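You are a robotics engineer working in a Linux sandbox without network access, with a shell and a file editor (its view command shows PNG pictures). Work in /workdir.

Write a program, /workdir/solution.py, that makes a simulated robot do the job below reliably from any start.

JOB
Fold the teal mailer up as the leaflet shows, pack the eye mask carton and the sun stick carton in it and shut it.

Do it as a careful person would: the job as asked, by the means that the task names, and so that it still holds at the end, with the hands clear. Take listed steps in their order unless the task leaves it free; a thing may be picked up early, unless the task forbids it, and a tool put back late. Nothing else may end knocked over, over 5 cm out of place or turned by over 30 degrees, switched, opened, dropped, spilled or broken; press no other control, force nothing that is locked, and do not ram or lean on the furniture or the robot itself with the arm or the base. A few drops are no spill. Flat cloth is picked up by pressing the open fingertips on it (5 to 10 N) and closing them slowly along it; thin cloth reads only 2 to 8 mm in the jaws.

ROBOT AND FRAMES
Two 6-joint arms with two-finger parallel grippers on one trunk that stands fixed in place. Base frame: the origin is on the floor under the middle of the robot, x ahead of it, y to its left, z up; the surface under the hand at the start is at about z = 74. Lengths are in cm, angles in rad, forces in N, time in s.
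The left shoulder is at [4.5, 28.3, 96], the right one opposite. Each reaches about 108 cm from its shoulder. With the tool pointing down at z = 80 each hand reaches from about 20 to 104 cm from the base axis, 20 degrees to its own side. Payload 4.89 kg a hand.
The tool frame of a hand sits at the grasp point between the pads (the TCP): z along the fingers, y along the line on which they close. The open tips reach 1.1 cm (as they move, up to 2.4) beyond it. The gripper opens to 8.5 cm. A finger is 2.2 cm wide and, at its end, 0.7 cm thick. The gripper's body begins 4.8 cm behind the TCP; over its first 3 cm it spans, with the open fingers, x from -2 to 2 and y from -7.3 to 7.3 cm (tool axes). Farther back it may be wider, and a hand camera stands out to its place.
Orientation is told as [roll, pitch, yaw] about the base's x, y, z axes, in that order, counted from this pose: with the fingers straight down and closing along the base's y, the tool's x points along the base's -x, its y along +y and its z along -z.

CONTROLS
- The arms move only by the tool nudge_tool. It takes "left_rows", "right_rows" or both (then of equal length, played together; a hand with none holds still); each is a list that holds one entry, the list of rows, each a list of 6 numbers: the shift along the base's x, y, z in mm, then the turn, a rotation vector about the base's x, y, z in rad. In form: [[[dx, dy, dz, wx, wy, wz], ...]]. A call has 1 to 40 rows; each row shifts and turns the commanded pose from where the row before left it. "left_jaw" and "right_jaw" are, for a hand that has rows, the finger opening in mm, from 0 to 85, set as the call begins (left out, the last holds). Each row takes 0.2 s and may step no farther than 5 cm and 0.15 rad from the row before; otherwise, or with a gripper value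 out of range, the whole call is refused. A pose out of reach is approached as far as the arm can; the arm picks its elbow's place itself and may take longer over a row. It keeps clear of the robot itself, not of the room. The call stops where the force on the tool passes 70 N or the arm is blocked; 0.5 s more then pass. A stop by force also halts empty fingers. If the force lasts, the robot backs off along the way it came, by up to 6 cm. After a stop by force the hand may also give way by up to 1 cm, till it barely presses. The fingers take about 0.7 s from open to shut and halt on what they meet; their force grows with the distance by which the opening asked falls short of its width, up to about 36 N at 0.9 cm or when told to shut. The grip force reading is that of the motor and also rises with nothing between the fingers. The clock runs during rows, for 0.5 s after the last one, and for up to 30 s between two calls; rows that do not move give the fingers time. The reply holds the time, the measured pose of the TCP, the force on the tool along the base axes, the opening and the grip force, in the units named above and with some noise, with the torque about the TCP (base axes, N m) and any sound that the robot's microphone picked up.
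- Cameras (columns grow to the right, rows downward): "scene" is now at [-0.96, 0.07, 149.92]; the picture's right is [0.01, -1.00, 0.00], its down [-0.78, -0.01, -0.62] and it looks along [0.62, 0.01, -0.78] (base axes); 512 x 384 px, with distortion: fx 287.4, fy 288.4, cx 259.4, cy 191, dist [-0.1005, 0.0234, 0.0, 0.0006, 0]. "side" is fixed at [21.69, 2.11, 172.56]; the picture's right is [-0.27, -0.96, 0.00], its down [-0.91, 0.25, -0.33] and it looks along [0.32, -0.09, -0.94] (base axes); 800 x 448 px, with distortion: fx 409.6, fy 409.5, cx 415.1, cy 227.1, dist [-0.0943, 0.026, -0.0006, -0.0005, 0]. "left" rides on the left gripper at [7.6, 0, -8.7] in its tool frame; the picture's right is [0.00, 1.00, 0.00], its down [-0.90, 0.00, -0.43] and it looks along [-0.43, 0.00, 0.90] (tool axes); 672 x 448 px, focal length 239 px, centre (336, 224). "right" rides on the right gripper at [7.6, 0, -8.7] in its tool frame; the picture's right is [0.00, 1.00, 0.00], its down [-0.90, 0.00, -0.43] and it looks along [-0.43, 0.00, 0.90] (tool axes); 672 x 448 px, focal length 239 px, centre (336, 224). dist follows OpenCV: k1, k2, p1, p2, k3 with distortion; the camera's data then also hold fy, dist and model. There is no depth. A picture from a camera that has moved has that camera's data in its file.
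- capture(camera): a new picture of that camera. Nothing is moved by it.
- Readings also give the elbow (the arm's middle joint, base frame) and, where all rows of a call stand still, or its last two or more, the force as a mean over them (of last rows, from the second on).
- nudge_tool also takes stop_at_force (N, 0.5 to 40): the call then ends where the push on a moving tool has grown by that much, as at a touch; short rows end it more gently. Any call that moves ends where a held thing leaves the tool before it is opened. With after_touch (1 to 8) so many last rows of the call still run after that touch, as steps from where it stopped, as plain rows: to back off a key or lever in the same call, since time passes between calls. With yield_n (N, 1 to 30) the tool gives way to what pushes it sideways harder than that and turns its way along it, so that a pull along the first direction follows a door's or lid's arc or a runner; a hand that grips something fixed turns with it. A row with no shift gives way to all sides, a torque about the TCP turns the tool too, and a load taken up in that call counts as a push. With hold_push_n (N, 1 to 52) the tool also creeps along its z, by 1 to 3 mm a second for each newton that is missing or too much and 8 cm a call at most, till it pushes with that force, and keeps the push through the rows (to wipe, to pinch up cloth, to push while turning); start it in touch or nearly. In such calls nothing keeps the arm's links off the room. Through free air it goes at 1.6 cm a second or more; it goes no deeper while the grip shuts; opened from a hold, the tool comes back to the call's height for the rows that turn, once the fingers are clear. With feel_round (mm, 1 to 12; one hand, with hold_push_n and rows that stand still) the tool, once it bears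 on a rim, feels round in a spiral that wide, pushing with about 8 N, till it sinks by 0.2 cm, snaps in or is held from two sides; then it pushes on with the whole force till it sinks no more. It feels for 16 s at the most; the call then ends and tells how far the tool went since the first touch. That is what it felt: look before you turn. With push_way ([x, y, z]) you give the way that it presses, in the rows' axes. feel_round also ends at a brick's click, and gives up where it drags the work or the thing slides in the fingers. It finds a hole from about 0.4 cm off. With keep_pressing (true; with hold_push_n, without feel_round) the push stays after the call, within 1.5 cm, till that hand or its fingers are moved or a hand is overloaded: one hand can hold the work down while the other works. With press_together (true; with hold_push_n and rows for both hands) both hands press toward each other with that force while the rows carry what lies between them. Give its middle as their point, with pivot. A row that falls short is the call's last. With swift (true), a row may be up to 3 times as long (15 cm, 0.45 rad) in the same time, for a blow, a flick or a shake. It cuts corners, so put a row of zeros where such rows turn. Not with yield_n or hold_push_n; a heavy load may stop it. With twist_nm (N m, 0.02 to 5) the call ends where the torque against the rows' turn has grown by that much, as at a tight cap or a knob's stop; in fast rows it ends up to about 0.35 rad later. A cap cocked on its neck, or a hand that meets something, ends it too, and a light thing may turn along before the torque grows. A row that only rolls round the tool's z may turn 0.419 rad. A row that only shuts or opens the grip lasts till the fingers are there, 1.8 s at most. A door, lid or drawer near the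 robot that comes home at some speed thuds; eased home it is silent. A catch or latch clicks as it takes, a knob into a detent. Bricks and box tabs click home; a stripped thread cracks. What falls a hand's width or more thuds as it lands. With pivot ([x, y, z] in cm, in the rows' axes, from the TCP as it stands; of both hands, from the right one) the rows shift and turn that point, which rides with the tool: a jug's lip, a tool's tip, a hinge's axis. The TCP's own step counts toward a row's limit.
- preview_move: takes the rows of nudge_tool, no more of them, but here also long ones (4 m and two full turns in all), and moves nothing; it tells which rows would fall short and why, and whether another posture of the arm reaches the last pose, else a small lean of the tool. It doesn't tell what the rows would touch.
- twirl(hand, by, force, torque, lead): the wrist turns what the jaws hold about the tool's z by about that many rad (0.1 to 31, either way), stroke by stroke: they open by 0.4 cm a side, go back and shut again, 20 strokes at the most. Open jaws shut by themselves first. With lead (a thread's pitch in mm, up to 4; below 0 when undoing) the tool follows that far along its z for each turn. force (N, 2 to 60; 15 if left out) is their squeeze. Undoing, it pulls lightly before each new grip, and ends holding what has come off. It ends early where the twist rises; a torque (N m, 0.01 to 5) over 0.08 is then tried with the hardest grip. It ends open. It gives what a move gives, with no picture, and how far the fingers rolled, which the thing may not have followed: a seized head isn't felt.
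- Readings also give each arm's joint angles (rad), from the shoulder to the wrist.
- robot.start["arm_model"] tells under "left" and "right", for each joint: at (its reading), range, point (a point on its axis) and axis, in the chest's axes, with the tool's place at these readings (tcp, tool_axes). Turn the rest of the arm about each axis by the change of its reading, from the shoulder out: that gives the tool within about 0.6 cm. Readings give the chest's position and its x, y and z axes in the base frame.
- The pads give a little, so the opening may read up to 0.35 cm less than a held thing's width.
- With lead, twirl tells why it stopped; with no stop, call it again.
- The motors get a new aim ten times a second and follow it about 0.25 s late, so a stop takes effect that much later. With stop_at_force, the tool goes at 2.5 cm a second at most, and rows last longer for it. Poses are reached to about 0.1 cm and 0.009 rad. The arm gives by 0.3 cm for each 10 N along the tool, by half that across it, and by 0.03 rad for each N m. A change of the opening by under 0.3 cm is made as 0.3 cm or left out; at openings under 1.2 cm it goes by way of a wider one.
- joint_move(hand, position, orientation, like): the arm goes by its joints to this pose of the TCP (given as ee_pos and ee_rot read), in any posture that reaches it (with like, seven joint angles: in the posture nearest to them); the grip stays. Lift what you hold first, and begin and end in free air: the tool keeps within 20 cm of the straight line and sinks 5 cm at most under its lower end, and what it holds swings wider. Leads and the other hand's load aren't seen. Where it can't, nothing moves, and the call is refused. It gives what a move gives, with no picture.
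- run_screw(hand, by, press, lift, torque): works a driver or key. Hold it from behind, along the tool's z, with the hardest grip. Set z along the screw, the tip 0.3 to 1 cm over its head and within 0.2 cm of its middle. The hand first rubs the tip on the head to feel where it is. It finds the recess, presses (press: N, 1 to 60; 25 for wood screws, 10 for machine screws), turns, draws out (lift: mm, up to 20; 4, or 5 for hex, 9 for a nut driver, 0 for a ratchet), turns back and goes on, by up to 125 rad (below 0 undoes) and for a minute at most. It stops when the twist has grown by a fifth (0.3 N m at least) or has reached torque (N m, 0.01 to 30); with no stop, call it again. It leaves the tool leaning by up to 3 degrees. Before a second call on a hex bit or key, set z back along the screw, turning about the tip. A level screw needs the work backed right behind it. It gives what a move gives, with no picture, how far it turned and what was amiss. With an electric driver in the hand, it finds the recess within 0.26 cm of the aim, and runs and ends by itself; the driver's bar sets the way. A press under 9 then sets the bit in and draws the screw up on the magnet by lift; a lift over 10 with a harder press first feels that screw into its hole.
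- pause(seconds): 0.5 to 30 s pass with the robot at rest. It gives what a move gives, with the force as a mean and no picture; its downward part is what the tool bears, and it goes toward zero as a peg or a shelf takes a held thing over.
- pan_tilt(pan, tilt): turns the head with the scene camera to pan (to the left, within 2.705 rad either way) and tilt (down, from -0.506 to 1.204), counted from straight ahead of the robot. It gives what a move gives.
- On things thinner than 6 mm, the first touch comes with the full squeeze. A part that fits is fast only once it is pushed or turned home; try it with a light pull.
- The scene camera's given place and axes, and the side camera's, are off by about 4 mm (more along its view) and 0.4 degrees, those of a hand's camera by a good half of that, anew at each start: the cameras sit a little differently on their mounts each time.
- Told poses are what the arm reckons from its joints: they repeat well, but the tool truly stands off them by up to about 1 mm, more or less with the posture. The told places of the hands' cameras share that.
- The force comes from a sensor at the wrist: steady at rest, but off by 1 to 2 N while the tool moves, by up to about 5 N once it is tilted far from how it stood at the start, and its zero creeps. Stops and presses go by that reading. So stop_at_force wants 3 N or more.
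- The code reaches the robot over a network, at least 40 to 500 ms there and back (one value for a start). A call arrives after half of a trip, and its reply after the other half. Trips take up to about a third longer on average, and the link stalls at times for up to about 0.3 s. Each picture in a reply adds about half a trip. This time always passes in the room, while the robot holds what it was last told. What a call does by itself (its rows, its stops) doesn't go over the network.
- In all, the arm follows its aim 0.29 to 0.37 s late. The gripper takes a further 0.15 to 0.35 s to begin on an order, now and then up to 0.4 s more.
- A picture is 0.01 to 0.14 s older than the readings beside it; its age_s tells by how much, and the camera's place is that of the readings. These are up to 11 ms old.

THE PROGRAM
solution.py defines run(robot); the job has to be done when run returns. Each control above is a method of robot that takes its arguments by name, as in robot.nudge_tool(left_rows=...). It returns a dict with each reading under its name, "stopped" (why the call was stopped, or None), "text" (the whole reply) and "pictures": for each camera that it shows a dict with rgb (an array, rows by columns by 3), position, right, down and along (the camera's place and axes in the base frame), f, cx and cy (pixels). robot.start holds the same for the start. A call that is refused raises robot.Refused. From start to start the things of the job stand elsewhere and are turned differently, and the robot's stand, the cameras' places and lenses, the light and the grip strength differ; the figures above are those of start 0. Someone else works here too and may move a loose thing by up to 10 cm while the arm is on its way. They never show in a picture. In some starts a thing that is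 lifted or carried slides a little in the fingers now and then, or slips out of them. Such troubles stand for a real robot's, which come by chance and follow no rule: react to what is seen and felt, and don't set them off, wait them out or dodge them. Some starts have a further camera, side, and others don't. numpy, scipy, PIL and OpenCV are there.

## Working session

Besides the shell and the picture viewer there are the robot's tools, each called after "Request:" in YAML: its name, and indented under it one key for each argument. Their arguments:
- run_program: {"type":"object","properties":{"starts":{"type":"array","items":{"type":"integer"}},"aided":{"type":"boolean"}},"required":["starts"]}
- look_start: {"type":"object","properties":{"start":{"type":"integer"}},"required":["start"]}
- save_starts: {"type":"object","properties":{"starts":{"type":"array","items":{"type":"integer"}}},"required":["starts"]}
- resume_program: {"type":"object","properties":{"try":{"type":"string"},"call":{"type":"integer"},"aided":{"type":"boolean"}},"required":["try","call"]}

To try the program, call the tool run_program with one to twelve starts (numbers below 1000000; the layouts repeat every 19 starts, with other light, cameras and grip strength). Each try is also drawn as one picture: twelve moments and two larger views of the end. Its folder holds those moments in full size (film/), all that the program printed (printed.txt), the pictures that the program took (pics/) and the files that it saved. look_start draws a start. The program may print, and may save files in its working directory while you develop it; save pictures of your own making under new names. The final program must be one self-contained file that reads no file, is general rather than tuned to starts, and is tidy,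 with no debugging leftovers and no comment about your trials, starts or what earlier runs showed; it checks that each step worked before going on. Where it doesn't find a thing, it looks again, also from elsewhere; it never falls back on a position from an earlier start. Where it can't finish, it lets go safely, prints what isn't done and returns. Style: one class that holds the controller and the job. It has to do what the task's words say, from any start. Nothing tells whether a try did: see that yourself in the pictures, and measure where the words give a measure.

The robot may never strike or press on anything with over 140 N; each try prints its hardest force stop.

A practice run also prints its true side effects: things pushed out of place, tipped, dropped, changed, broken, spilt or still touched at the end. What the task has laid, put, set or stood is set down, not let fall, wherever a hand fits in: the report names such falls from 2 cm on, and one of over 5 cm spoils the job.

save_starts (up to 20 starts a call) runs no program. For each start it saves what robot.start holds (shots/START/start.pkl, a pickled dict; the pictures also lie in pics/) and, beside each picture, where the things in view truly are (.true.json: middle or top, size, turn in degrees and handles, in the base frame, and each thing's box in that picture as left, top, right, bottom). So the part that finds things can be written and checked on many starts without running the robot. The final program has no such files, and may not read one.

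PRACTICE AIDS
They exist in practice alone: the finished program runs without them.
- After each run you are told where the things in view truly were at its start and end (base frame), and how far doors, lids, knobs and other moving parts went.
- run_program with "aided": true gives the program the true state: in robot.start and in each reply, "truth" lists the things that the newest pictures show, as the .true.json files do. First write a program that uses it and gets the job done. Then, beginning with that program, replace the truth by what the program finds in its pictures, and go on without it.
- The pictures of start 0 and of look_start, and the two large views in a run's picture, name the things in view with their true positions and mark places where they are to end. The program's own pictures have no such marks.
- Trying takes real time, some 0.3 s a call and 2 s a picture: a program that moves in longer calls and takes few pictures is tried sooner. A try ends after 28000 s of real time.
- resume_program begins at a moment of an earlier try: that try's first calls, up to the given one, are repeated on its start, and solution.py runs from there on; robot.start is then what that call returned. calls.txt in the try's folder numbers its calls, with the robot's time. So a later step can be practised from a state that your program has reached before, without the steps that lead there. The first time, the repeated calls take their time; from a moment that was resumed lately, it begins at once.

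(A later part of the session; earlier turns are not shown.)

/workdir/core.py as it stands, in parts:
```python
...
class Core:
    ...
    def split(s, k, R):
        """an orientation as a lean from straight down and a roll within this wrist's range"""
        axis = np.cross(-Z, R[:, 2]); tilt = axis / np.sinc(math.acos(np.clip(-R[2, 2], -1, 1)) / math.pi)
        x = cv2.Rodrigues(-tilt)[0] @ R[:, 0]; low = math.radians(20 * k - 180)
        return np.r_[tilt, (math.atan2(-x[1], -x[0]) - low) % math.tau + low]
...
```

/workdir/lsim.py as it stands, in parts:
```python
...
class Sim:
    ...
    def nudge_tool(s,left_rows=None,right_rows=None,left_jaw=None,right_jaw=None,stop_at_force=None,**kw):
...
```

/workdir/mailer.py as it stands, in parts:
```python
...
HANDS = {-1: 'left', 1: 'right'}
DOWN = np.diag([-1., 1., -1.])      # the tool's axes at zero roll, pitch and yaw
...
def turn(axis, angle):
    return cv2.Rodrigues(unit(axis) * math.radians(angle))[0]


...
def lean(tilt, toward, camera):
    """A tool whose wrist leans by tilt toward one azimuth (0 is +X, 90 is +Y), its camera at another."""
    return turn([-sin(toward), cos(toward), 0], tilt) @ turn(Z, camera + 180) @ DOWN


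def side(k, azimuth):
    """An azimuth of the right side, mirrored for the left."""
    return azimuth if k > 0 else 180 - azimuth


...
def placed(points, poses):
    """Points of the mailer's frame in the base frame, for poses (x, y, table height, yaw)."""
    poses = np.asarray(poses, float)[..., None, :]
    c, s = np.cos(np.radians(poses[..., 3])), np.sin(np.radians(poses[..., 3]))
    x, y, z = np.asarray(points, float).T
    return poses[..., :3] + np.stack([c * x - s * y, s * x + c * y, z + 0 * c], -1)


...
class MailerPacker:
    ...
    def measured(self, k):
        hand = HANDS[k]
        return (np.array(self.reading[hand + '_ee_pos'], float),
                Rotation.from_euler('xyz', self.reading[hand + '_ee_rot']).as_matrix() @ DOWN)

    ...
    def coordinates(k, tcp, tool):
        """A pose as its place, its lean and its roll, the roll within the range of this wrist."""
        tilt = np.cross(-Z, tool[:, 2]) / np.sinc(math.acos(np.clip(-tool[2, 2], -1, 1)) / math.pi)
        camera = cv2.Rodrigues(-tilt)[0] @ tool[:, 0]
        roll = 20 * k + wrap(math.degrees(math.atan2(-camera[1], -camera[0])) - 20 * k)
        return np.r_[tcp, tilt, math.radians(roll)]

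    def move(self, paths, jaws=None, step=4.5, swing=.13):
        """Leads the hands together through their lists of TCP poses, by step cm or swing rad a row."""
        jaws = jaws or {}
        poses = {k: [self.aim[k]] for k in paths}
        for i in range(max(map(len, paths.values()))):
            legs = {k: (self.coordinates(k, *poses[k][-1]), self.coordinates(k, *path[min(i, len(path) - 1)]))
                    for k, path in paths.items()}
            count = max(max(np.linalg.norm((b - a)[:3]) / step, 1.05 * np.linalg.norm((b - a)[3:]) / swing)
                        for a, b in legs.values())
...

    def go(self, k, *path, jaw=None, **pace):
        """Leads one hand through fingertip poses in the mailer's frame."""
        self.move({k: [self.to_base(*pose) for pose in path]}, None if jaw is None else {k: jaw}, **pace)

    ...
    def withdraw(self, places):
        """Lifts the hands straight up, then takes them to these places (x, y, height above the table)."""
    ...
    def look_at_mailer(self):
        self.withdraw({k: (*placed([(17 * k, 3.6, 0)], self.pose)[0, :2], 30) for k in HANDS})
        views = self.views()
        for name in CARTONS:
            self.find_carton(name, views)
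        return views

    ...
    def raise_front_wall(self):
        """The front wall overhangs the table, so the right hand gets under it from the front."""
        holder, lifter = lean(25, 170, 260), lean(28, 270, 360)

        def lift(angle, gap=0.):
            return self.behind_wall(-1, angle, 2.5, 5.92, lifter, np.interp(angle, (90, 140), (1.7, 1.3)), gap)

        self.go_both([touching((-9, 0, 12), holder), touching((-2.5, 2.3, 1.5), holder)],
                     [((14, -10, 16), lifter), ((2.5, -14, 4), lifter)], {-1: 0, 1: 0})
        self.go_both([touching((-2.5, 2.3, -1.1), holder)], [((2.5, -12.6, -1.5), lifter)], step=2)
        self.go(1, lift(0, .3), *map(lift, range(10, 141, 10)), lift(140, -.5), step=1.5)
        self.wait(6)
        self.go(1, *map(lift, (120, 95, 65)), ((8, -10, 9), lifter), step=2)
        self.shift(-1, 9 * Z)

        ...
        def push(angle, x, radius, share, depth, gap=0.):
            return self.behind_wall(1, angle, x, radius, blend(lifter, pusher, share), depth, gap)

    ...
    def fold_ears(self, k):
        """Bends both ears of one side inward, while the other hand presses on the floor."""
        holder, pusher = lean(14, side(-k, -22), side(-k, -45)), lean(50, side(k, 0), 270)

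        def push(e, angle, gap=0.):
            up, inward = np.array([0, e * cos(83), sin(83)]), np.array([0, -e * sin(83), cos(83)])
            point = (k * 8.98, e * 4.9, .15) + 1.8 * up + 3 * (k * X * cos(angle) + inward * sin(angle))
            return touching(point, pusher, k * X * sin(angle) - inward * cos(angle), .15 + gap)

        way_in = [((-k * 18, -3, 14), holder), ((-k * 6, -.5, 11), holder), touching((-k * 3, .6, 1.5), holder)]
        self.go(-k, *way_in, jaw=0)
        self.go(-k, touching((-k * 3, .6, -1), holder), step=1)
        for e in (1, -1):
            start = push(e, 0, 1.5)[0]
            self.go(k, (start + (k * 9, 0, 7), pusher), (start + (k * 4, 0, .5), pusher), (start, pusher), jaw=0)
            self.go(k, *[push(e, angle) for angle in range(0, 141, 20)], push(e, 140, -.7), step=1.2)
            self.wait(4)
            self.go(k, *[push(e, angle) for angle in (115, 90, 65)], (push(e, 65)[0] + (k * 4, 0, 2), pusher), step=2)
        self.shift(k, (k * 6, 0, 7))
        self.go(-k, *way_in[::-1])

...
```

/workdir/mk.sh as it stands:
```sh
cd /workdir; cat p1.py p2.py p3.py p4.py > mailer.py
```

```bash
cd /workdir
for s in 14 9; do grep -v "edge\|stroke" runs/029_start$s/log.txt | cut -c1-210; done; for s in 3 11 0 12; do echo; tail -n 9 runs/029_start$s/log.txt | cut -c1-200; done
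```

```text
[3 t3] locate 1 mis 0.01 (59.1 0.8 74.00 -94.4) err -0.26 -0.03 -0.4 
[8 t17] picked sun stick carton 1 [ 51.42 -26.54  93.37] w 2.96
[13 t26] aside sun stick carton [ 51.48 -29.74 179.78]
[16 t30] locate 1 mis 0.00 (59.3 0.7 74.00 -94.4) err -0.13 -0.11 -0.4 
[24 t47] calibrate True [ 0.18 -0.06  0.  ] [0.36 0.16 0.  ] pose [ 44.43   0.62  74.02 -89.91] [0.03 0.02 0.02 0.09]
   call 30 STOP stopped in row 1 (left hand): the held thing left the tool; the commanded pose is now the measured one
[34 t71] locate 1 mis 0.02 (44.4 0.6 74.02 -89.8) err -0.02 0.02 0.2 B=27/26
[34 t71] == 1 raise the back wall Fmax 28 3
   call 47 STOP stopped in row 3 (left hand): the held thing left the tool; the commanded pose is now the measured one
[51 t128] locate 1 mis 0.00 (44.6 0.6 74.02 -88.8) err 0.11 0.02 0.2 B=81/80 F=84/82
[51 t128] == 2 crease the front and back walls Fmax 30 10
[66 t167] locate 1 mis 0.00 (44.6 0.6 74.02 -88.7) err 0.03 0.03 0.3 B=75/74 F=77/74 LFe=105/87 LBe=93/84
[66 t167] == 3 fold the left ears in Fmax 4 32
[81 t207] locate 1 mis 0.00 (44.7 0.6 74.02 -88.7) err -0.00 0.01 0.3 B=75/74 F=77/74 LFe=98/87 LBe=93/84 RFe=76/87 RBe=97/85
[81 t207] == 4 fold the right ears in Fmax 27 3
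   call 95 heard: click
   call 120 heard: click
[128 t310] locate 1 mis 0.00 (52.8 0.9 74.02 -88.6) err 0.19 -0.09 0.4 B=90/89 F=91/89 LFe=91/89 LBe=90/89 RFe=82/89 RBe=90/89
[128 t310] == 5 roll the side walls in Fmax 22 17
[161 t409] locate 1 mis 0.02 (52.7 0.9 74.02 -88.6) err 0.11 -0.08 0.4 B=88/89 F=92/90 LFe=92/89 LBe=90/89 RFe=82/89 RBe=90/89 lid=-26/-28 tuck=50/48 Lw=99/96 Rw=100/98
[161 t409] == 6 fold the wings and the tuck flap Fmax 6 7
[166 t420] picked eye mask carton -1 [56.15 37.55 99.86] w 5.17
[173 t435] locate 1 mis 0.02 (53.0 0.9 74.02 -88.3) err 0.19 0.01 -0.3 B=89/89 F=91/89 LFe=93/89 LBe=90/89 RFe=82/89 RBe=90/89 lid=-28/-28 tuck=51/48 Lw=99/96 Rw=100/98
[173 t435] packed eye mask carton True [52.4  1.6 75.2]
[173 t435] == 7 pack the eye mask carton Fmax 1 1
[178 t444] picked sun stick carton 1 [ 51.92 -29.58 179.87] w 2.96
[185 t461] locate 1 mis 0.03 (53.0 0.9 74.02 -88.4) err 0.15 0.01 -0.4 B=89/89 F=92/89 LFe=93/89 LBe=90/89 RFe=82/89 RBe=90/89 lid=-28/-28 tuck=51/48 Lw=99/96 Rw=100/98
[185 t461] packed sun stick carton True [52.6  0.7 77. ]
[185 t461] == 8 pack the sun stick carton Fmax 1 1
[203 t509] locate 1 mis 0.00 (52.9 0.8 74.02 -88.6) err 0.09 -0.06 -0.6 B=90/91 F=91/89 LFe=94/89 LBe=91/89 RFe=83/89 RBe=91/89 lid=91/92 tuck=88/88 Lw=99/96 Rw=100/98
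[203 t509] == 9 shut the lid Fmax 18 5
The mailer is folded, packed and shut.
[3 t3] locate 1 mis 0.04 (72.8 -9.7 74.00 -107.4) err 0.07 0.15 0.6 
[6 t10] locate 1 mis 0.01 (72.9 -9.8 74.00 -107.6) err 0.17 0.02 0.4 
[14 t27] locate 1 mis 0.01 (66.2 -0.2 73.95 -89.9) err 0.18 -0.07 0.1 
[17 t32] locate 1 mis 0.00 (66.2 -0.1 73.95 -90.0) err 0.21 0.02 0.0 
[25 t50] calibrate True [-0.09 -0.25  0.  ] [-0.28  0.14  0.  ] pose [ 59.44  -0.2   73.96 -90.06] [ 0.04 -0.1  -0.04 -0.06]
   call 31 STOP stopped in row 1 (left hand): the held thing left the tool; the commanded pose is now the measured one
[35 t75] locate 1 mis 0.02 (59.3 -0.2 73.96 -89.8) err 0.02 -0.05 0.2 B=25/25
[35 t75] WOULD FAIL
[35 t75] == 1 raise the back wall Fmax 23 4
   call 48 STOP stopped in row 3 (left hand): the held thing left the tool; the commanded pose is now the measured one
[52 t133] locate 1 mis 0.01 (59.5 -0.1 73.96 -89.5) err -0.02 -0.00 0.5 B=83/81 F=85/81
[52 t133] == 2 crease the front and back walls Fmax 26 10
[67 t174] locate 1 mis 0.01 (59.6 -0.1 73.96 -89.5) err -0.00 -0.09 0.5 B=76/75 F=77/73 LFe=135/88 LBe=105/86
[67 t174] WOULD FAIL
[67 t174] == 3 fold the left ears in Fmax 3 29
[82 t213] locate 1 mis 0.00 (59.7 -0.1 73.96 -89.5) err -0.03 -0.05 0.5 B=77/75 F=77/73 LFe=130/88 LBe=98/86 RFe=120/88 RBe=97/83
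[82 t213] == 4 fold the right ears in Fmax 27 5
   call 96 heard: click
   call 117 heard: click
[129 t317] locate 1 mis 0.01 (68.0 -0.2 73.96 -89.3) err 0.26 -0.13 -0.3 B=91/89 F=90/89 LFe=91/89 LBe=90/89 RFe=91/89 RBe=90/89
[129 t317] == 5 roll the side walls in Fmax 13 12
   call 146 right hand out of reach, approached as far as the arm can: row 28 (row 28: joint 3 at its end (1 is at the shoulder); short by 0.4 cm and 0.035 rad)
[162 t418] locate 1 mis 0.02 (68.0 -0.6 73.96 -88.9) err 0.19 -0.14 0.1 B=91/89 F=91/90 LFe=91/89 LBe=90/89 RFe=91/89 RBe=90/89 lid=-30/-28 tuck=53/48 Lw=103/99 Rw=102/98
[162 t418] == 6 fold the wings and the tuck flap Fmax 5 7
[167 t430] picked eye mask carton -1 [72.79 41.48 43.59] w 5.12
[174 t448] locate 1 mis 0.02 (68.3 -0.7 73.96 -88.2) err 0.27 -0.10 0.8 B=92/89 F=91/89 LFe=93/89 LBe=89/89 RFe=92/89 RBe=91/89 lid=-33/-28 tuck=52/48 Lw=104/99 Rw=104/98
[174 t448] packed eye mask carton True [67.6  0.  75.2]
[174 t448] == 7 pack the eye mask carton Fmax 2 2
[179 t457] picked sun stick carton 1 [ 81.63 -34.11  25.33] w 2.95
   call 180 STOP stopped in row 12 (right hand): the held thing left the tool; the commanded pose is now the measured one
[183 t465] locate 1 mis 0.02 (68.2 -0.7 73.96 -88.4) err 0.23 -0.10 0.6 B=91/89 F=91/89 LFe=94/89 LBe=89/89 RFe=92/89 RBe=91/89 lid=-31/-28 tuck=52/48 Lw=103/99 Rw=103/98
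[183 t465] packed sun stick carton False [ 81.6 -34.3  74.9]
[191 t479] picked sun stick carton 1 [ 81.5  -33.87  69.04] w 2.95
[198 t496] locate 1 mis 0.02 (68.2 -0.7 73.96 -88.2) err 0.21 -0.10 0.8 B=91/89 F=91/89 LFe=95/89 LBe=89/89 RFe=93/89 RBe=91/89 lid=-32/-28 tuck=53/48 Lw=103/99 Rw=103/98
[198 t496] packed sun stick carton True [67.9 -1.1 77. ]
[198 t496] == 8 pack the sun stick carton Fmax 1 2
   call 201 right hand out of reach, approached as far as the arm can: row 17 (row 17: joint 3 at its end (1 is at the shoulder); short by 3.9 cm and 0.07 rad)
   call 202 right hand out of reach, approached as far as the arm can: row 2 (row 2: joint 3 at its end (1 is at the shoulder); short by 2.2 cm and 0.035 rad)
   call 203 right hand out of reach, approached as far as the arm can: row 1 (row 1: joint 3 at its end (1 is at the shoulder); short by 1.7 cm and 0.087 rad)
   call 204 right hand out of reach, approached as far as the arm can: row 3 (row 3: joint 3 at its end (1 is at the shoulder); short by 1.0 cm and 0.035 rad)
[216 t543] locate 1 mis 0.00 (69.6 -0.3 73.96 -79.6) err 0.18 -0.13 0.4 B=92/91 F=-176/91 LFe=97/89 LBe=185/89 RFe=96/89 RBe=84/89 lid=53/53 tuck=41/41 Lw=207/99 Rw=103/98
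[216 t543] WOULD FAIL
[216 t543] == 9 shut the lid Fmax 17 19
Stopped: truly failed {'front': 90.9, 'back': 91.2, 'lid': 53.3, 'tuck': 41.2, 'left outer wall': 89.6, 'left wall top': 94.8, 'left inner wall': 84.5, 'left front ear': 89.4, 'left back ear': 89.4, 'left wing'

   call 61 left hand out of reach, approached as far as the arm can: row 1 (row 1: the arm would meet the robot's body; short by 1.1 cm and 0.0 rad)
   call 63 left hand out of reach, approached as far as the arm can: row 1 (row 1: the arm would meet the robot's body; short by 1.8 cm and 0.0 rad)
   call 64 left hand out of reach, approached as far as the arm can: row 1 (row 1: the arm would meet the robot's body; short by 1.2 cm and 0.0 rad)
   call 66 left hand out of reach, approached as far as the arm can: row 1 (row 1: the arm would meet the robot's body; short by 2.3 cm and 0.0 rad)
[68 t152] locate 1 mis 0.25 (41.2 -0.0 73.98 -92.7) err 1.22 0.19 -3.7 B=76/74 F=72/81 LFe=77/-1 LBe=80/83
[68 t152] TRUTH USED
[68 t152] == 3 fold the left ears in Fmax 3 33
Stopped: truly failed {'front': 81.3, 'back': 73.8, 'lid': 1.2, 'tuck': 1.0, 'left outer wall': 0.2, 'left wall top': -1.0, 'left inner wall': 0.9, 'left front ear': -0.7, 'left back ear': 82.8, 'left
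   call 70 left hand out of reach, approached as far as the arm can: row 1 (row 1: the arm would meet the robot's body; short by 3.1 cm and 0.0 rad)

[62 t134] locate 1 mis 0.00 (39.5 -0.9 74.01 -88.4) err 0.12 0.17 -0.4 B=82/81 F=84/81
[62 t134] == 2 crease the front and back walls Fmax 31 10
   call 69 left hand out of reach, approached as far as the arm can: row 3 (row 3: the arm would meet the robot's body; short by 1.9 cm and 0.0 rad)
   call 70 left hand out of reach, approached as far as the arm can: row 1 (row 1: the arm would meet the robot's body; short by 1.1 cm and 0.0 rad)
   call 72 left hand out of reach, approached as far as the arm can: row 1 (row 1: the arm would meet the robot's body; short by 1.7 cm and 0.0 rad)
[77 t166] locate 1 mis 0.00 (39.5 -1.0 74.01 -88.3) err 0.11 0.11 -0.3 B=75/74 F=84/81 LFe=0/-1 LBe=87/83
[77 t166] WOULD FAIL
[77 t166] == 3 fold the left ears in Fmax 4 30
Stopped: truly failed {'front': 81.3, 'back': 74.1, 'lid': 1.1, 'tuck': 1.0, 'left outer wall': 0.2, 'left wall top': -0.9, 'left inner wall': 0.9, 'left front ear': -0.8, 'left back ear': 82.9, 'left

[3 t3] edge True 37.93 0.20
[3 t3] locate 1 mis 0.01 (68.2 2.4 74.00 -234.8) err -0.10 -0.00 0.2 
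[8 t16] picked eye mask carton -1 [49.03 26.77 18.02] w 5.17
[13 t23] aside eye mask carton [48.96 31.89  0.07]
[16 t28] locate 1 mis 0.00 (68.4 2.3 74.00 -234.4) err 0.07 -0.06 0.6 
[21 t42] stroke True [  68.2     2.4    74.   -234.79] -> [  54.8     0.69   74.   -175.77]
   call 22 STOP stopped in row 8 (left hand): the arm was blocked (arm near the other arm); the commanded pose is now the meas
[22 t45] == 0 put the blank at the table's edge Fmax 4 7
Stopped: stopped in row 8 (left hand): the arm was blocked (arm near the other arm); the commanded pose is now the measured one. Not done: put the blank at the table's edge; raise the back wall; creas

[3 t3] edge True 52.79 0.22
[3 t3] locate 1 mis 0.02 (71.7 -4.6 74.00 -190.8) err -0.08 -0.13 0.2 
[6 t10] locate 1 mis 0.01 (71.9 -4.5 74.00 -190.8) err 0.11 0.04 0.2 
[11 t21] stroke True [  71.72   -4.63   74.   -190.79] -> [  70.15   -3.93   74.   -175.72]
   call 12 STOP stopped in row 8 (left hand): the arm was blocked (arm near the other arm); the commanded pose is now the meas
[12 t23] == 0 put the blank at the table's edge Fmax 5 4
Stopped: stopped in row 8 (left hand): the arm was blocked (arm near the other arm); the commanded pose is now the measured one. Not done: put the blank at the table's edge; raise the back wall; creas
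```

View /workdir/runs/029_start14/film.png

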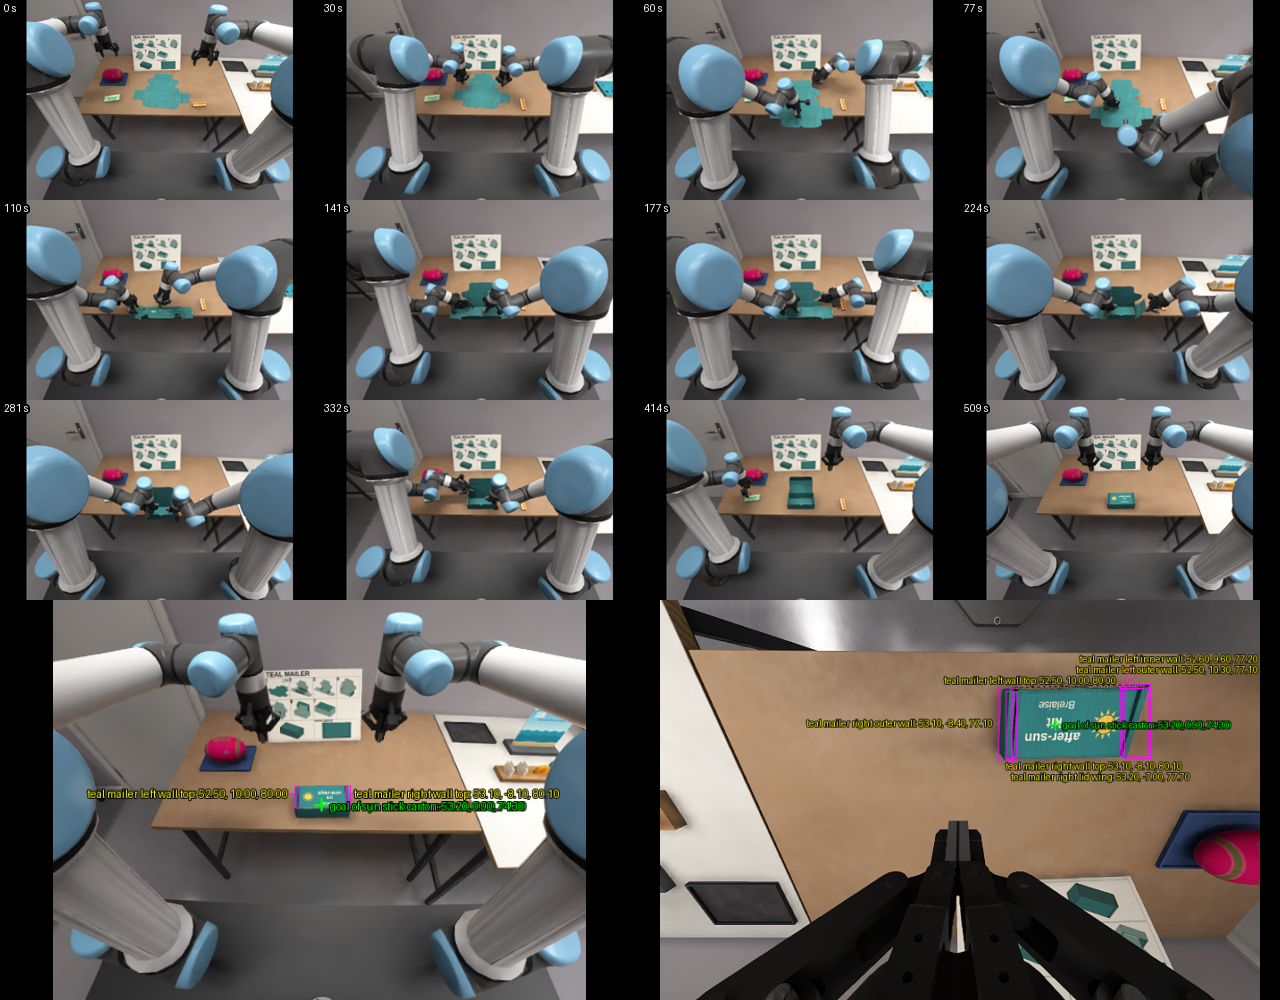

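```bash
cd /workdir && python - <<'E'
s=open('p1.py').read()
a=s.index("    def move(self, paths"); b=s.index("    def go(self, k")
s=s[:a]+'''    def rows(self, paths, step, swing):
        """Each hand's poses row by row along its path, and the number of the leg that each row is on."""
        poses, legs = {k: [self.aim[k]] for k in paths}, []
        for leg in range(max(map(len, paths.values()))):
            ends = {k: (self.coordinates(k, *poses[k][-1]), self.coordinates(k, *path[min(leg, len(path) - 1)]))
                    for k, path in paths.items()}
            count = math.ceil(max(max(np.linalg.norm((b - a)[:3]) / step, 1.05 * np.linalg.norm((b - a)[3:]) / swing, 1)
                                  for a, b in ends.values()))
            legs += [leg] * count
            for k, (a, b) in ends.items():
                poses[k] += [(q[:3], cv2.Rodrigues(q[3:6])[0] @ turn(Z, math.degrees(q[6])) @ DOWN)
                             for q in np.linspace(a, b, count + 1)[1:]]
        return poses, legs

    def move(self, paths, jaws=None, step=4.5, swing=.13):
        """Leads the hands together through their lists of TCP poses, by step cm or swing rad a row."""
        poses, legs = self.rows(paths, step, swing)
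        for first in range(0, len(legs), 40):
            order = {HANDS[k] + '_jaw': 10 * width for k, width in (jaws or {}).items()}
            for k, path in poses.items():
                order[HANDS[k] + '_rows'] = [[
                    np.r_[10 * (b[0] - a[0]), Rotation.from_matrix(b[1] @ a[1].T).as_rotvec()].tolist()
                    for a, b in zip(path[first:], path[first + 1:first + 41])]]
            self.reading = self.robot.nudge_tool(**order)
            text, stop = self.reading['text'], self.reading['stopped']
            self.clicks += 'click' in text
            short = [k for k in paths if f'{HANDS[k]} hand out of reach' in text]
            if not stop and not short:
                self.aim.update({k: path[:first + 41][-1] for k, path in poses.items()})
                continue
            rest = {k: [self.aim[k]] for k in HANDS if stop}
            self.aim.update({k: self.measured(k) for k in (HANDS if stop else paths)})
            if stop and ('held thing' not in stop or self.carrying):
                raise RuntimeError(stop)
            # A flap that slides off open fingers is reported as lost, too. A pose out of reach is left out.
            leg = legs[first + int(re.search(r'row (\\d+)', stop or text)[1]) - 1]
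            for k, path in paths.items():
                rest[k] = path[leg + 1:] or [self.aim[k]] if k in short else path[leg:] or path[-1:]
            if any(leg + 1 < len(path) or k not in short for k, path in paths.items()):
                self.move(rest, jaws, step, swing)
            return

'''+s[b:]
open('p1.py','w').write(s)
s=open('p2.py').read()
s=s.replace("self.withdraw({k: (*placed([(17 * k, 3.6, 0)], self.pose)[0, :2], 30) for k in HANDS})","self.withdraw({k: (self.pose[0] + 3.6, self.pose[1] - 17 * k, 30) for k in HANDS})")
open('p2.py','w').write(s)
E
sh mk.sh
cat > pv.py <<'E'
"""Dry run of the folding moves with preview_move."""
import sys,inspect; sys.path.insert(0,'/workdir')
from mailer import *
class Rec(MailerPacker):
    def __init__(s,r,pose):
        super().__init__(r); s.pose=np.array(pose,float); s.rec={-1:[],1:[]}; s.folds={'lid':-30,'back':26}
    def move(s,paths,jaws=None,step=4.5,swing=.13):
        f=[x for x in inspect.stack(0) if x.function not in('move','go','go_both','shift','jaw','<listcomp>')][0]
        for k,p in paths.items():
            for i,q in enumerate(p):
                if not s.rec[k] or np.abs(q[0]-s.rec[k][-1][1][0]).max()>.3 or np.abs(q[1]-s.rec[k][-1][1][1]).max()>.01: s.rec[k].append(('%s:%d.%d'%(f.function,f.lineno,i),q))
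            s.aim[k]=p[-1]
        s.clicks+=1
    def wait(s,t): pass
    def load(s,k): return 0
    def views(s): return []
    def look(s): s.withdraw({k:(s.pose[0]+3.6,s.pose[1]-17*k,30) for k in HANDS})
def preview(robot,k,items,tag=''):
    b=MailerPacker(robot); out=[]
    for a in range(0,len(items),16):
        it=items[max(0,a-1):a+16]; p0=it[0][1]; way=[('in',(np.r_[np.clip(p0[0][0],50,62),p0[0][1],max(p0[0][2],95)],p0[1]))]+it
        poses,legs=b.rows({k:[q for _,q in way]},400,1.2); P=poses[k]
        rows=[np.r_[10*(y[0]-x[0]),Rotation.from_matrix(y[1]@x[1].T).as_rotvec()].tolist() for x,y in zip(P,P[1:])]
        try: t=robot.preview_move(**{HANDS[k]+'_rows':[rows]})['text']
        except robot.Refused as e: t='row 1: REFUSED %s;'%e
        for m in re.finditer(r'rows? (\d+)(?: to (\d+))?: ([^)\n]*\)?[^)\n]*)',t):
            out.append('   %s %s %s%s: %s'%(tag,HANDS[k][0],way[legs[int(m[1])-1]][0],'..'+way[legs[int(m[2])-1]][0] if m[2] else '',m[3][:110]))
        preview.last=t
    return out
def record(robot,pose,names=None):
    r=Rec(robot,pose); r.look(); R=[]
    for n,f in [('back',r.raise_back_wall),('front',r.raise_front_wall),('bend',r.bend_back_wall),('earL',lambda:r.fold_ears(-1)),('earR',lambda:r.fold_ears(1)),('roll',r.roll_sides),('flaps',r.fold_lid_flaps),('shut',r.shut_lid)]:
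        r.rec={-1:[],1:[]}; f()
        if n!='front': r.look()
        if not names or n in names: R.append((n,r.rec))
    return R
E
cat > solution.py <<'E'
import sys; sys.path.insert(0,'/workdir')
from pv import *
def run(robot):
    f=open('log.txt','w',buffering=1)
    for pose in ((39.2,0,74,-90),(59.7,0,74,-90)):
        print(pose,file=f)
        for n,rec in record(robot,pose):
            for k in HANDS:
                o=preview(robot,k,rec[k],n)
                if o: print('\n'.join(o),file=f); t=preview.last
    print('RAW',t,file=f)
E
```

```text
(no output)
```

Request:
run_program:
  starts: [3]

```text
start 3: the program crashed; ended at 0 s after 0 calls; force stops 0; side effects: none; picture: runs/030_start3/film.png
truly, at the start (base frame, cm): teal mailer middle [53.3, -21.0, 74.1], turned -67.0 degrees; eye mask carton middle [51.3, 33.3, 74.9], turned -8.0 degrees; teal mailer inside top [53.7, -20.8, 74.3], turned -67.0 degrees; sun stick carton middle [45.8, -44.2, 74.9], turned 111.0 degrees; teal mailer left inner wall middle [46.0, -3.7, 74.1], turned to -0.0 degrees (shut 90.0, open 0.0); teal mailer left lid wing middle [63.6, -5.4, 74.1], turned to 0.0 degrees (shut 90.0, open 0.0); teal mailer left back ear middle [56.1, -7.7, 74.1], turned to 0.0 degrees (shut 90.0, open 0.0); teal mailer left wall top middle [47.3, -6.6, 74.1], turned to -0.0 degrees (shut 90.0, open 0.0); teal mailer right front ear middle [50.5, -34.2, 74.1], turned to -0.0 degrees (shut 90.0, open 0.0); teal mailer right inner wall middle [60.6, -38.3, 74.1], turned to -0.0 degrees (shut 90.0, open 0.0); teal mailer left outer wall middle [48.5, -9.6, 74.1], turned to -0.0 degrees (shut 90.0, open 0.0); teal mailer right wall top middle [59.3, -35.3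, 74.1], turned to -0.0 degrees (shut 90.0, open 0.0); teal mailer right outer wall middle [58.1, -32.3, 74.1], turned to -0.0 degrees (shut 90.0, open 0.0); pink rugby ball middle [72.5, 32.0, 79.6], turned 93.0 degrees; teal mailer left front ear middle [41.9, -13.7, 74.1], turned to -0.0 degrees (shut 90.0, open 0.0); teal mailer lid middle [67.6, -14.9, 74.1], turned to -0.0 degrees (shut 90.0, open 0.0)
truly, at the end (base frame, cm): teal mailer middle [53.3, -21.0, 74.1], turned -67.0 degrees; eye mask carton middle [51.3, 33.3, 74.9], turned -8.0 degrees; teal mailer inside top [53.7, -20.8, 74.3], turned -67.0 degrees; sun stick carton middle [45.8, -44.2, 74.9], turned 111.0 degrees; teal mailer left inner wall middle [46.0, -3.7, 74.1], turned to -0.0 degrees (shut 90.0, open 0.0); teal mailer left lid wing middle [63.6, -5.4, 74.1], turned to 0.0 degrees (shut 90.0, open 0.0); teal mailer left back ear middle [56.1, -7.7, 74.1], turned to 0.0 degrees (shut 90.0, open 0.0); teal mailer left wall top middle [47.3, -6.6, 74.1], turned to -0.0 degrees (shut 90.0, open 0.0); teal mailer right front ear middle [50.5, -34.2, 74.1], turned to -0.0 degrees (shut 90.0, open 0.0); teal mailer right inner wall middle [60.6, -38.3, 74.1], turned to -0.0 degrees (shut 90.0, open 0.0); teal mailer left outer wall middle [48.5, -9.6, 74.1], turned to -0.0 degrees (shut 90.0, open 0.0); teal mailer right wall top middle [59.3, -35.3, 74.1], turned to -0.0 degrees (shut 90.0, open 0.0); teal mailer right outer wall middle [58.1, -32.3, 74.1], turned to -0.0 degrees (shut 90.0, open 0.0); pink rugby ball middle [72.5, 32.0, 79.6], turned 93.0 degrees; teal mailer left front ear middle [41.9, -13.7, 74.1], turned to -0.0 degrees (shut 90.0, open 0.0); teal mailer lid middle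 [67.6, -14.9, 74.1], turned to -0.0 degrees (shut 90.0, open 0.0)
truly, parts that move: teal mailer left inner wall turns from 90 (shut) to 0 (open) degrees: -0 at the start, -0 to -0 on the way, -0 at the end; teal mailer left lid wing turns from 90 (shut) to 0 (open) degrees: 0 at the start, 0 to 0 on the way, 0 at the end; teal mailer left back ear turns from 90 (shut) to 0 (open) degrees: 0 at the start, 0 to 0 on the way, 0 at the end; teal mailer left wall top turns from 90 (shut) to 0 (open) degrees: -0 at the start, -0 to -0 on the way, -0 at the end; teal mailer right front ear turns from 90 (shut) to 0 (open) degrees: -0 at the start, -0 to -0 on the way, -0 at the end; teal mailer right inner wall turns from 90 (shut) to 0 (open) degrees: -0 at the start, -0 to -0 on the way, -0 at the end; teal mailer left outer wall turns from 90 (shut) to 0 (open) degrees: -0 at the start, -0 to -0 on the way, -0 at the end; teal mailer right wall top turns from 90 (shut) to 0 (open) degrees: -0 at the start, -0 to -0 on the way, -0 at the end
Traceback (most recent call last):
  File "solution.py", line 7, in run
    for n,rec in record(robot,pose):
                 ~~~~~~^^^^^^^^^^^^
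  File "/workdir/pv.py", line 33, in record
    r.rec={-1:[],1:[]}; f()
                        ~^^
  File "/workdir/mailer.py", line 682, in raise_back_wall
    holder, lifter, edge = lean(15, 180, 0), lean(50, 25, 205), -self.inset(self.pose)
                                                                 ~~~~~~~~~~^^^^^^^^^^^
  File "/workdir/mailer.py", line 547, in inset
    return points[..., 0] - self.edge[0] - self.edge[1] * points[..., 1]
                            ~~~~~~~~~^^^
TypeError: 'NoneType' object is not subscriptable
```

```bash
cd /workdir; cut -c1-220 runs/030_start3/log.txt | head -70
```

```text
(39.2, 0, 74, -90)
```

```bash
cd /workdir; sed -i "s/s.rec={-1:\[\],1:\[\]}; s.folds=/s.edge=np.array([pose[0]-1.5,0]); s.rec={-1:[],1:[]}; s.folds=/" pv.py; cat > mock.py <<'E'
import pickle,runpy,os
class R:
    class Refused(Exception): pass
    start=pickle.load(open('/workdir/shots/3/start.pkl','rb')); n=0
    def preview_move(s,**k):
        R.n+=1; assert len(list(k.values())[0][0])<=40; return {'text':'row 2: test'}
os.makedirs('/tmp/m',exist_ok=True); os.chdir('/tmp/m'); runpy.run_path('/workdir/solution.py')['run'](R()); print(R.n,'previews')
E
python mock.py; head -3 /tmp/m/log.txt; grep -h -m2 -i "preview\|would" runs/02*/printed.txt | head -5 | cut -c1-400
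```

```text
62 previews
(39.2, 0, 74, -90)
   back l in: test
   back r raise_back_wall:691.0: test
STOP None ["right hand out of reach, approached as far as the arm can: row 5 (row 5: the arm would meet the robot's body; short by 0.8 cm and 0.0 rad)"]
STOP stopped in row 11 (left hand): the force on the tool passed its limit at 94 N (the readings are from after the stop) (hand on the other arm); the commanded pose is now the measured one ['right hand out of reach, approached as far as the arm can: row 10 (row 10: the arm would meet the other arm; short by 2.2 cm and 0.035 rad)']
SHORT left hand out of reach, approached as far as the arm can: row 16 (row 16: the arm would meet the other arm; short by 1.4 cm and 0.0 rad)
SHORT left hand out of reach, approached as far as the arm can: row 1 (row 1: the arm would meet the other arm; short by 1.1 cm and 0.0 rad)
right hand would fall short: row 4 (row 4: the arm would meet the robot's body; short by 5.0 cm and 0.0 rad; no clear posture reaches the last pose from here; it does with the tool turned by [0.0, 0.262, 0.0] rad about the base axes)
```

Request:
run_program:
  starts: [3]
  aided: true

```text
start 3: the program ran to its end; ended at 9 s after 62 calls; force stops 0; side effects: none; picture: runs/031_start3/film.png
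truly, at the start (base frame, cm): teal mailer middle [53.3, -21.0, 74.1], turned -67.0 degrees; eye mask carton middle [51.3, 33.3, 74.9], turned -8.0 degrees; teal mailer inside top [53.7, -20.8, 74.3], turned -67.0 degrees; sun stick carton middle [45.8, -44.2, 74.9], turned 111.0 degrees; teal mailer left inner wall middle [46.0, -3.7, 74.1], turned to -0.0 degrees (shut 90.0, open 0.0); teal mailer left lid wing middle [63.6, -5.4, 74.1], turned to 0.0 degrees (shut 90.0, open 0.0); teal mailer left back ear middle [56.1, -7.7, 74.1], turned to 0.0 degrees (shut 90.0, open 0.0); teal mailer left wall top middle [47.3, -6.6, 74.1], turned to -0.0 degrees (shut 90.0, open 0.0); teal mailer right front ear middle [50.5, -34.2, 74.1], turned to -0.0 degrees (shut 90.0, open 0.0); teal mailer right inner wall middle [60.6, -38.3, 74.1], turned to -0.0 degrees (shut 90.0, open 0.0); teal mailer left outer wall middle [48.5, -9.6, 74.1], turned to -0.0 degrees (shut 90.0, open 0.0); teal mailer right wall top middle [59.3, -35.3, 74.1], turned to -0.0 degrees (shut 90.0, open 0.0); teal mailer right outer wall middle [58.1, -32.3, 74.1], turned to -0.0 degrees (shut 90.0, open 0.0); pink rugby ball middle [72.5, 32.0, 79.6], turned 93.0 degrees; teal mailer left front ear middle [41.9, -13.7, 74.1], turned to -0.0 degrees (shut 90.0, open 0.0); teal mailer lid middle [67.6, -14.9, 74.1], turned to -0.0 degrees (shut 90.0, open 0.0)
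truly, at the end (base frame, cm): teal mailer middle [53.3, -21.0, 74.1], turned -67.0 degrees; eye mask carton middle [51.3, 33.3, 74.9], turned -8.0 degrees; teal mailer inside top [53.7, -20.8, 74.3], turned -67.0 degrees; sun stick carton middle [45.8, -44.2, 74.9], turned 111.0 degrees; teal mailer left inner wall middle [46.0, -3.7, 74.1], turned to -0.0 degrees (shut 90.0, open 0.0); teal mailer left lid wing middle [63.6, -5.4, 74.1], turned to 0.0 degrees (shut 90.0, open 0.0); teal mailer left back ear middle [56.1, -7.7, 74.1], turned to 0.0 degrees (shut 90.0, open 0.0); teal mailer left wall top middle [47.3, -6.6, 74.1], turned to -0.0 degrees (shut 90.0, open 0.0); teal mailer right front ear middle [50.5, -34.2, 74.1], turned to -0.0 degrees (shut 90.0, open 0.0); teal mailer right inner wall middle [60.6, -38.3, 74.1], turned to -0.0 degrees (shut 90.0, open 0.0); teal mailer left outer wall middle [48.5, -9.6, 74.1], turned to -0.0 degrees (shut 90.0, open 0.0); teal mailer right wall top middle [59.3, -35.3, 74.1], turned to -0.0 degrees (shut 90.0, open 0.0); teal mailer right outer wall middle [58.1, -32.3, 74.1], turned to -0.0 degrees (shut 90.0, open 0.0); pink rugby ball middle [72.5, 32.0, 79.6], turned 93.0 degrees; teal mailer left front ear middle [41.9, -13.7, 74.1], turned to -0.0 degrees (shut 90.0, open 0.0); teal mailer lid middle [67.6, -14.9, 74.1], turned to -0.0 degrees (shut 90.0, open 0.0)
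truly, parts that move: teal mailer left inner wall turns from 90 (shut) to 0 (open) degrees: -0 at the start, -0 to -0 on the way, -0 at the end; teal mailer left lid wing turns from 90 (shut) to 0 (open) degrees: 0 at the start, 0 to 0 on the way, 0 at the end; teal mailer left back ear turns from 90 (shut) to 0 (open) degrees: 0 at the start, 0 to 0 on the way, 0 at the end; teal mailer left wall top turns from 90 (shut) to 0 (open) degrees: -0 at the start, -0 to -0 on the way, -0 at the end; teal mailer right front ear turns from 90 (shut) to 0 (open) degrees: -0 at the start, -0 to -0 on the way, -0 at the end; teal mailer right inner wall turns from 90 (shut) to 0 (open) degrees: -0 at the start, -0 to -0 on the way, -0 at the end; teal mailer left outer wall turns from 90 (shut) to 0 (open) degrees: -0 at the start, -0 to -0 on the way, -0 at the end; teal mailer right wall top turns from 90 (shut) to 0 (open) degrees: -0 at the start, -0 to -0 on the way, -0 at the end
```

```bash
cd /workdir; cut -c1-420 runs/031_start3/log.txt | head -70
```

```text
(39.2, 0, 74, -90)
   front r raise_front_wall:706.1: the arm would meet the robot's body; short by 0.4 cm and 0.0 rad; another posture of the arm reaches the last 
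   earL l fold_ears:753.1: the arm would meet the robot's body; short by 7.2 cm and 0.0 rad; another posture of the arm reaches the last 
   earR r fold_ears:753.1: the arm would meet the robot's body; short by 7.2 cm and 0.0 rad; another posture of the arm reaches the last 
   shut r shut_lid:946.2: the arm would meet the other arm; short by 1.0 cm and 0.0 rad; another posture of the arm reaches the last pos
   shut r in: the arm would meet the other arm; short by 1.0 cm and 0.035 rad; another posture of the arm reaches the last p
(59.7, 0, 74, -90)
   shut r shut_lid:945.1: joint 3 at its end (1 is at the shoulder); short by 7.2 cm and 0.14 rad; another posture of the arm reaches th
   shut r shut_lid:950.1: the arm would meet the other arm; short by 0.7 cm and 0.052 rad; another posture of the arm reaches the last p
RAW right hand would fall short: row 5, 6, 7, 8, 9, 10, 16 (row 5: the arm would meet the other arm; short by 0.7 cm and 0.052 rad; another posture of the arm reaches the last pose)
```

```bash
cd /workdir && python - <<'E'
s=open('pv.py').read()
a=s.index("        for m in re.finditer"); b=s.index("        preview.last")
s=s[:a]+'''        m=re.search(r'short: row ([\\d, ]+)\\(row \\d+: ([^;]*); short by ([\\d.]+)',t)
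        if m: out.append('   %s %s %s | %s %s'%(tag,HANDS[k][0],' '.join(dict.fromkeys(way[legs[int(i)-1]][0].split(':')[-1] for i in m[1].split(','))),m[2][-22:],m[3]))
        elif 'REFUSED' in t: out.append(t)
'''+s[b:]
s+='''
def park(robot):
    b=MailerPacker(robot); b.move({k:[(np.array([58,-k*62,112.]),DOWN)] for k in HANDS}); robot.start=b.reading
'''
open('pv.py','w').write(s)
s=open('p4.py').read()
s=s.replace("lean(50, side(k, 0), 270)\n\n        def push(e","self.PUSHER(k)\n\n        def push(e")
s=s.replace("((2.5, -14, 4), lifter)","((2.5, -13, 3), lifter)")
open('p4x.py','w').write(s)
E
sed -i 's/((2.5, -14, 4), lifter)/((2.5, -13, 3), lifter)/' p4.py
cat p1.py p2.py p3.py p4x.py > mailer.py
cat > solution.py <<'E'
import sys; sys.path.insert(0,'/workdir')
from pv import *
class Shim:
    def __init__(s,r): s.r=r; s.start=r.start; s.Refused=r.Refused
    def __getattr__(s,n): return getattr(s.r,n)
def run(robot):
    f=open('log.txt','w',buffering=1); robot=Shim(robot)
    if type(robot.r).__name__!='R': park(robot)
    def go(pose,names,hands=HANDS):
        for n,rec in record(robot,pose,names):
            for k in hands:
                o=preview(robot,k,rec[k],n)
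                if o: print('\n'.join(o),file=f)
    for name,P in dict(A=lambda k:lean(50,side(k,15),270),B=lambda k:lean(50,side(k,25),270),C=lambda k:lean(55,side(k,0),side(k,180)),D=lambda k:lean(50,side(k,0),90),E=lambda k:lean(35,side(k,0),270),F=lambda k:lean(50,side(k,15),side(k,240))).items():
        Rec.PUSHER=staticmethod(P)
        for x in (39.5,38,36.5):
            print(name,x,file=f); go((x,0,74,-90),['earL'],[-1])
    for x,y in ((38.2,1),(37.2,-1)):
        print('near',x,y,file=f); go((x,y,74,-90),['back','front','bend','roll','flaps','shut'])
    for x,y in ((54.7,0),(56.7,0),(56.7,-6),(54.7,-6),(61,0)):
        print('far',x,y,file=f); go((x,y,74,-90),['flaps','shut'] if x<60 else ['back','front','bend','earL','earR','roll'])
E
python mock.py; grep -n "def fold_ears\|def shut_lid\|def fold_tuck\|def raise_front\|def roll_side\|def raise_back\|def bend_back\|def fold_wing" mailer.py
```

```text
155 previews
680:    def raise_back_wall(self):
699:    def raise_front_wall(self):
714:    def bend_back_wall(self):
739:    def fold_ears(self, k):
776:    def roll_side(self, k):
812:    def roll_sides(self):
824:    def fold_wing(self, k):
848:    def fold_tuck(self):
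918:    def shut_lid(self):
```

Request:
run_program:
  starts: [3]
  aided: true

```text
start 3: the program ran to its end; ended at 27 s after 156 calls; force stops 0; side effects: none; picture: runs/032_start3/film.png
truly, at the start (base frame, cm): teal mailer middle [53.3, -21.0, 74.1], turned -67.0 degrees; eye mask carton middle [51.3, 33.3, 74.9], turned -8.0 degrees; teal mailer inside top [53.7, -20.8, 74.3], turned -67.0 degrees; sun stick carton middle [45.8, -44.2, 74.9], turned 111.0 degrees; teal mailer left inner wall middle [46.0, -3.7, 74.1], turned to -0.0 degrees (shut 90.0, open 0.0); teal mailer left lid wing middle [63.6, -5.4, 74.1], turned to 0.0 degrees (shut 90.0, open 0.0); teal mailer left back ear middle [56.1, -7.7, 74.1], turned to 0.0 degrees (shut 90.0, open 0.0); teal mailer left wall top middle [47.3, -6.6, 74.1], turned to -0.0 degrees (shut 90.0, open 0.0); teal mailer right front ear middle [50.5, -34.2, 74.1], turned to -0.0 degrees (shut 90.0, open 0.0); teal mailer right inner wall middle [60.6, -38.3, 74.1], turned to -0.0 degrees (shut 90.0, open 0.0); teal mailer left outer wall middle [48.5, -9.6, 74.1], turned to -0.0 degrees (shut 90.0, open 0.0); teal mailer right wall top middle [59.3, -35.3, 74.1], turned to -0.0 degrees (shut 90.0, open 0.0); teal mailer right outer wall middle [58.1, -32.3, 74.1], turned to -0.0 degrees (shut 90.0, open 0.0); pink rugby ball middle [72.5, 32.0, 79.6], turned 93.0 degrees; teal mailer left front ear middle [41.9, -13.7, 74.1], turned to -0.0 degrees (shut 90.0, open 0.0); teal mailer lid middle [67.6, -14.9, 74.1], turned to -0.0 degrees (shut 90.0, open 0.0)
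truly, at the end (base frame, cm): teal mailer middle [53.3, -21.0, 74.1], turned -67.0 degrees; eye mask carton middle [51.3, 33.3, 74.9], turned -8.0 degrees; teal mailer inside top [53.7, -20.8, 74.3], turned -67.0 degrees; sun stick carton middle [45.8, -44.2, 74.9], turned 111.0 degrees; shelf support middle [65.0, -86.5, 78.3], turned -90.0 degrees; teal mailer right inner wall middle [60.6, -38.3, 74.1], turned to -0.0 degrees (shut 90.0, open 0.0)
truly, parts that move: teal mailer left inner wall turns from 90 (shut) to 0 (open) degrees: -0 at the start, -0 to -0 on the way, -0 at the end; teal mailer left lid wing turns from 90 (shut) to 0 (open) degrees: 0 at the start, 0 to 0 on the way, 0 at the end; teal mailer left back ear turns from 90 (shut) to 0 (open) degrees: 0 at the start, 0 to 0 on the way, 0 at the end; teal mailer left wall top turns from 90 (shut) to 0 (open) degrees: -0 at the start, -0 to -0 on the way, -0 at the end; teal mailer right front ear turns from 90 (shut) to 0 (open) degrees: -0 at the start, -0 to -0 on the way, -0 at the end; teal mailer right inner wall turns from 90 (shut) to 0 (open) degrees: -0 at the start, -0 to -0 on the way, -0 at the end; teal mailer left outer wall turns from 90 (shut) to 0 (open) degrees: -0 at the start, -0 to -0 on the way, -0 at the end; teal mailer right wall top turns from 90 (shut) to 0 (open) degrees: -0 at the start, -0 to -0 on the way, -0 at the end
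```

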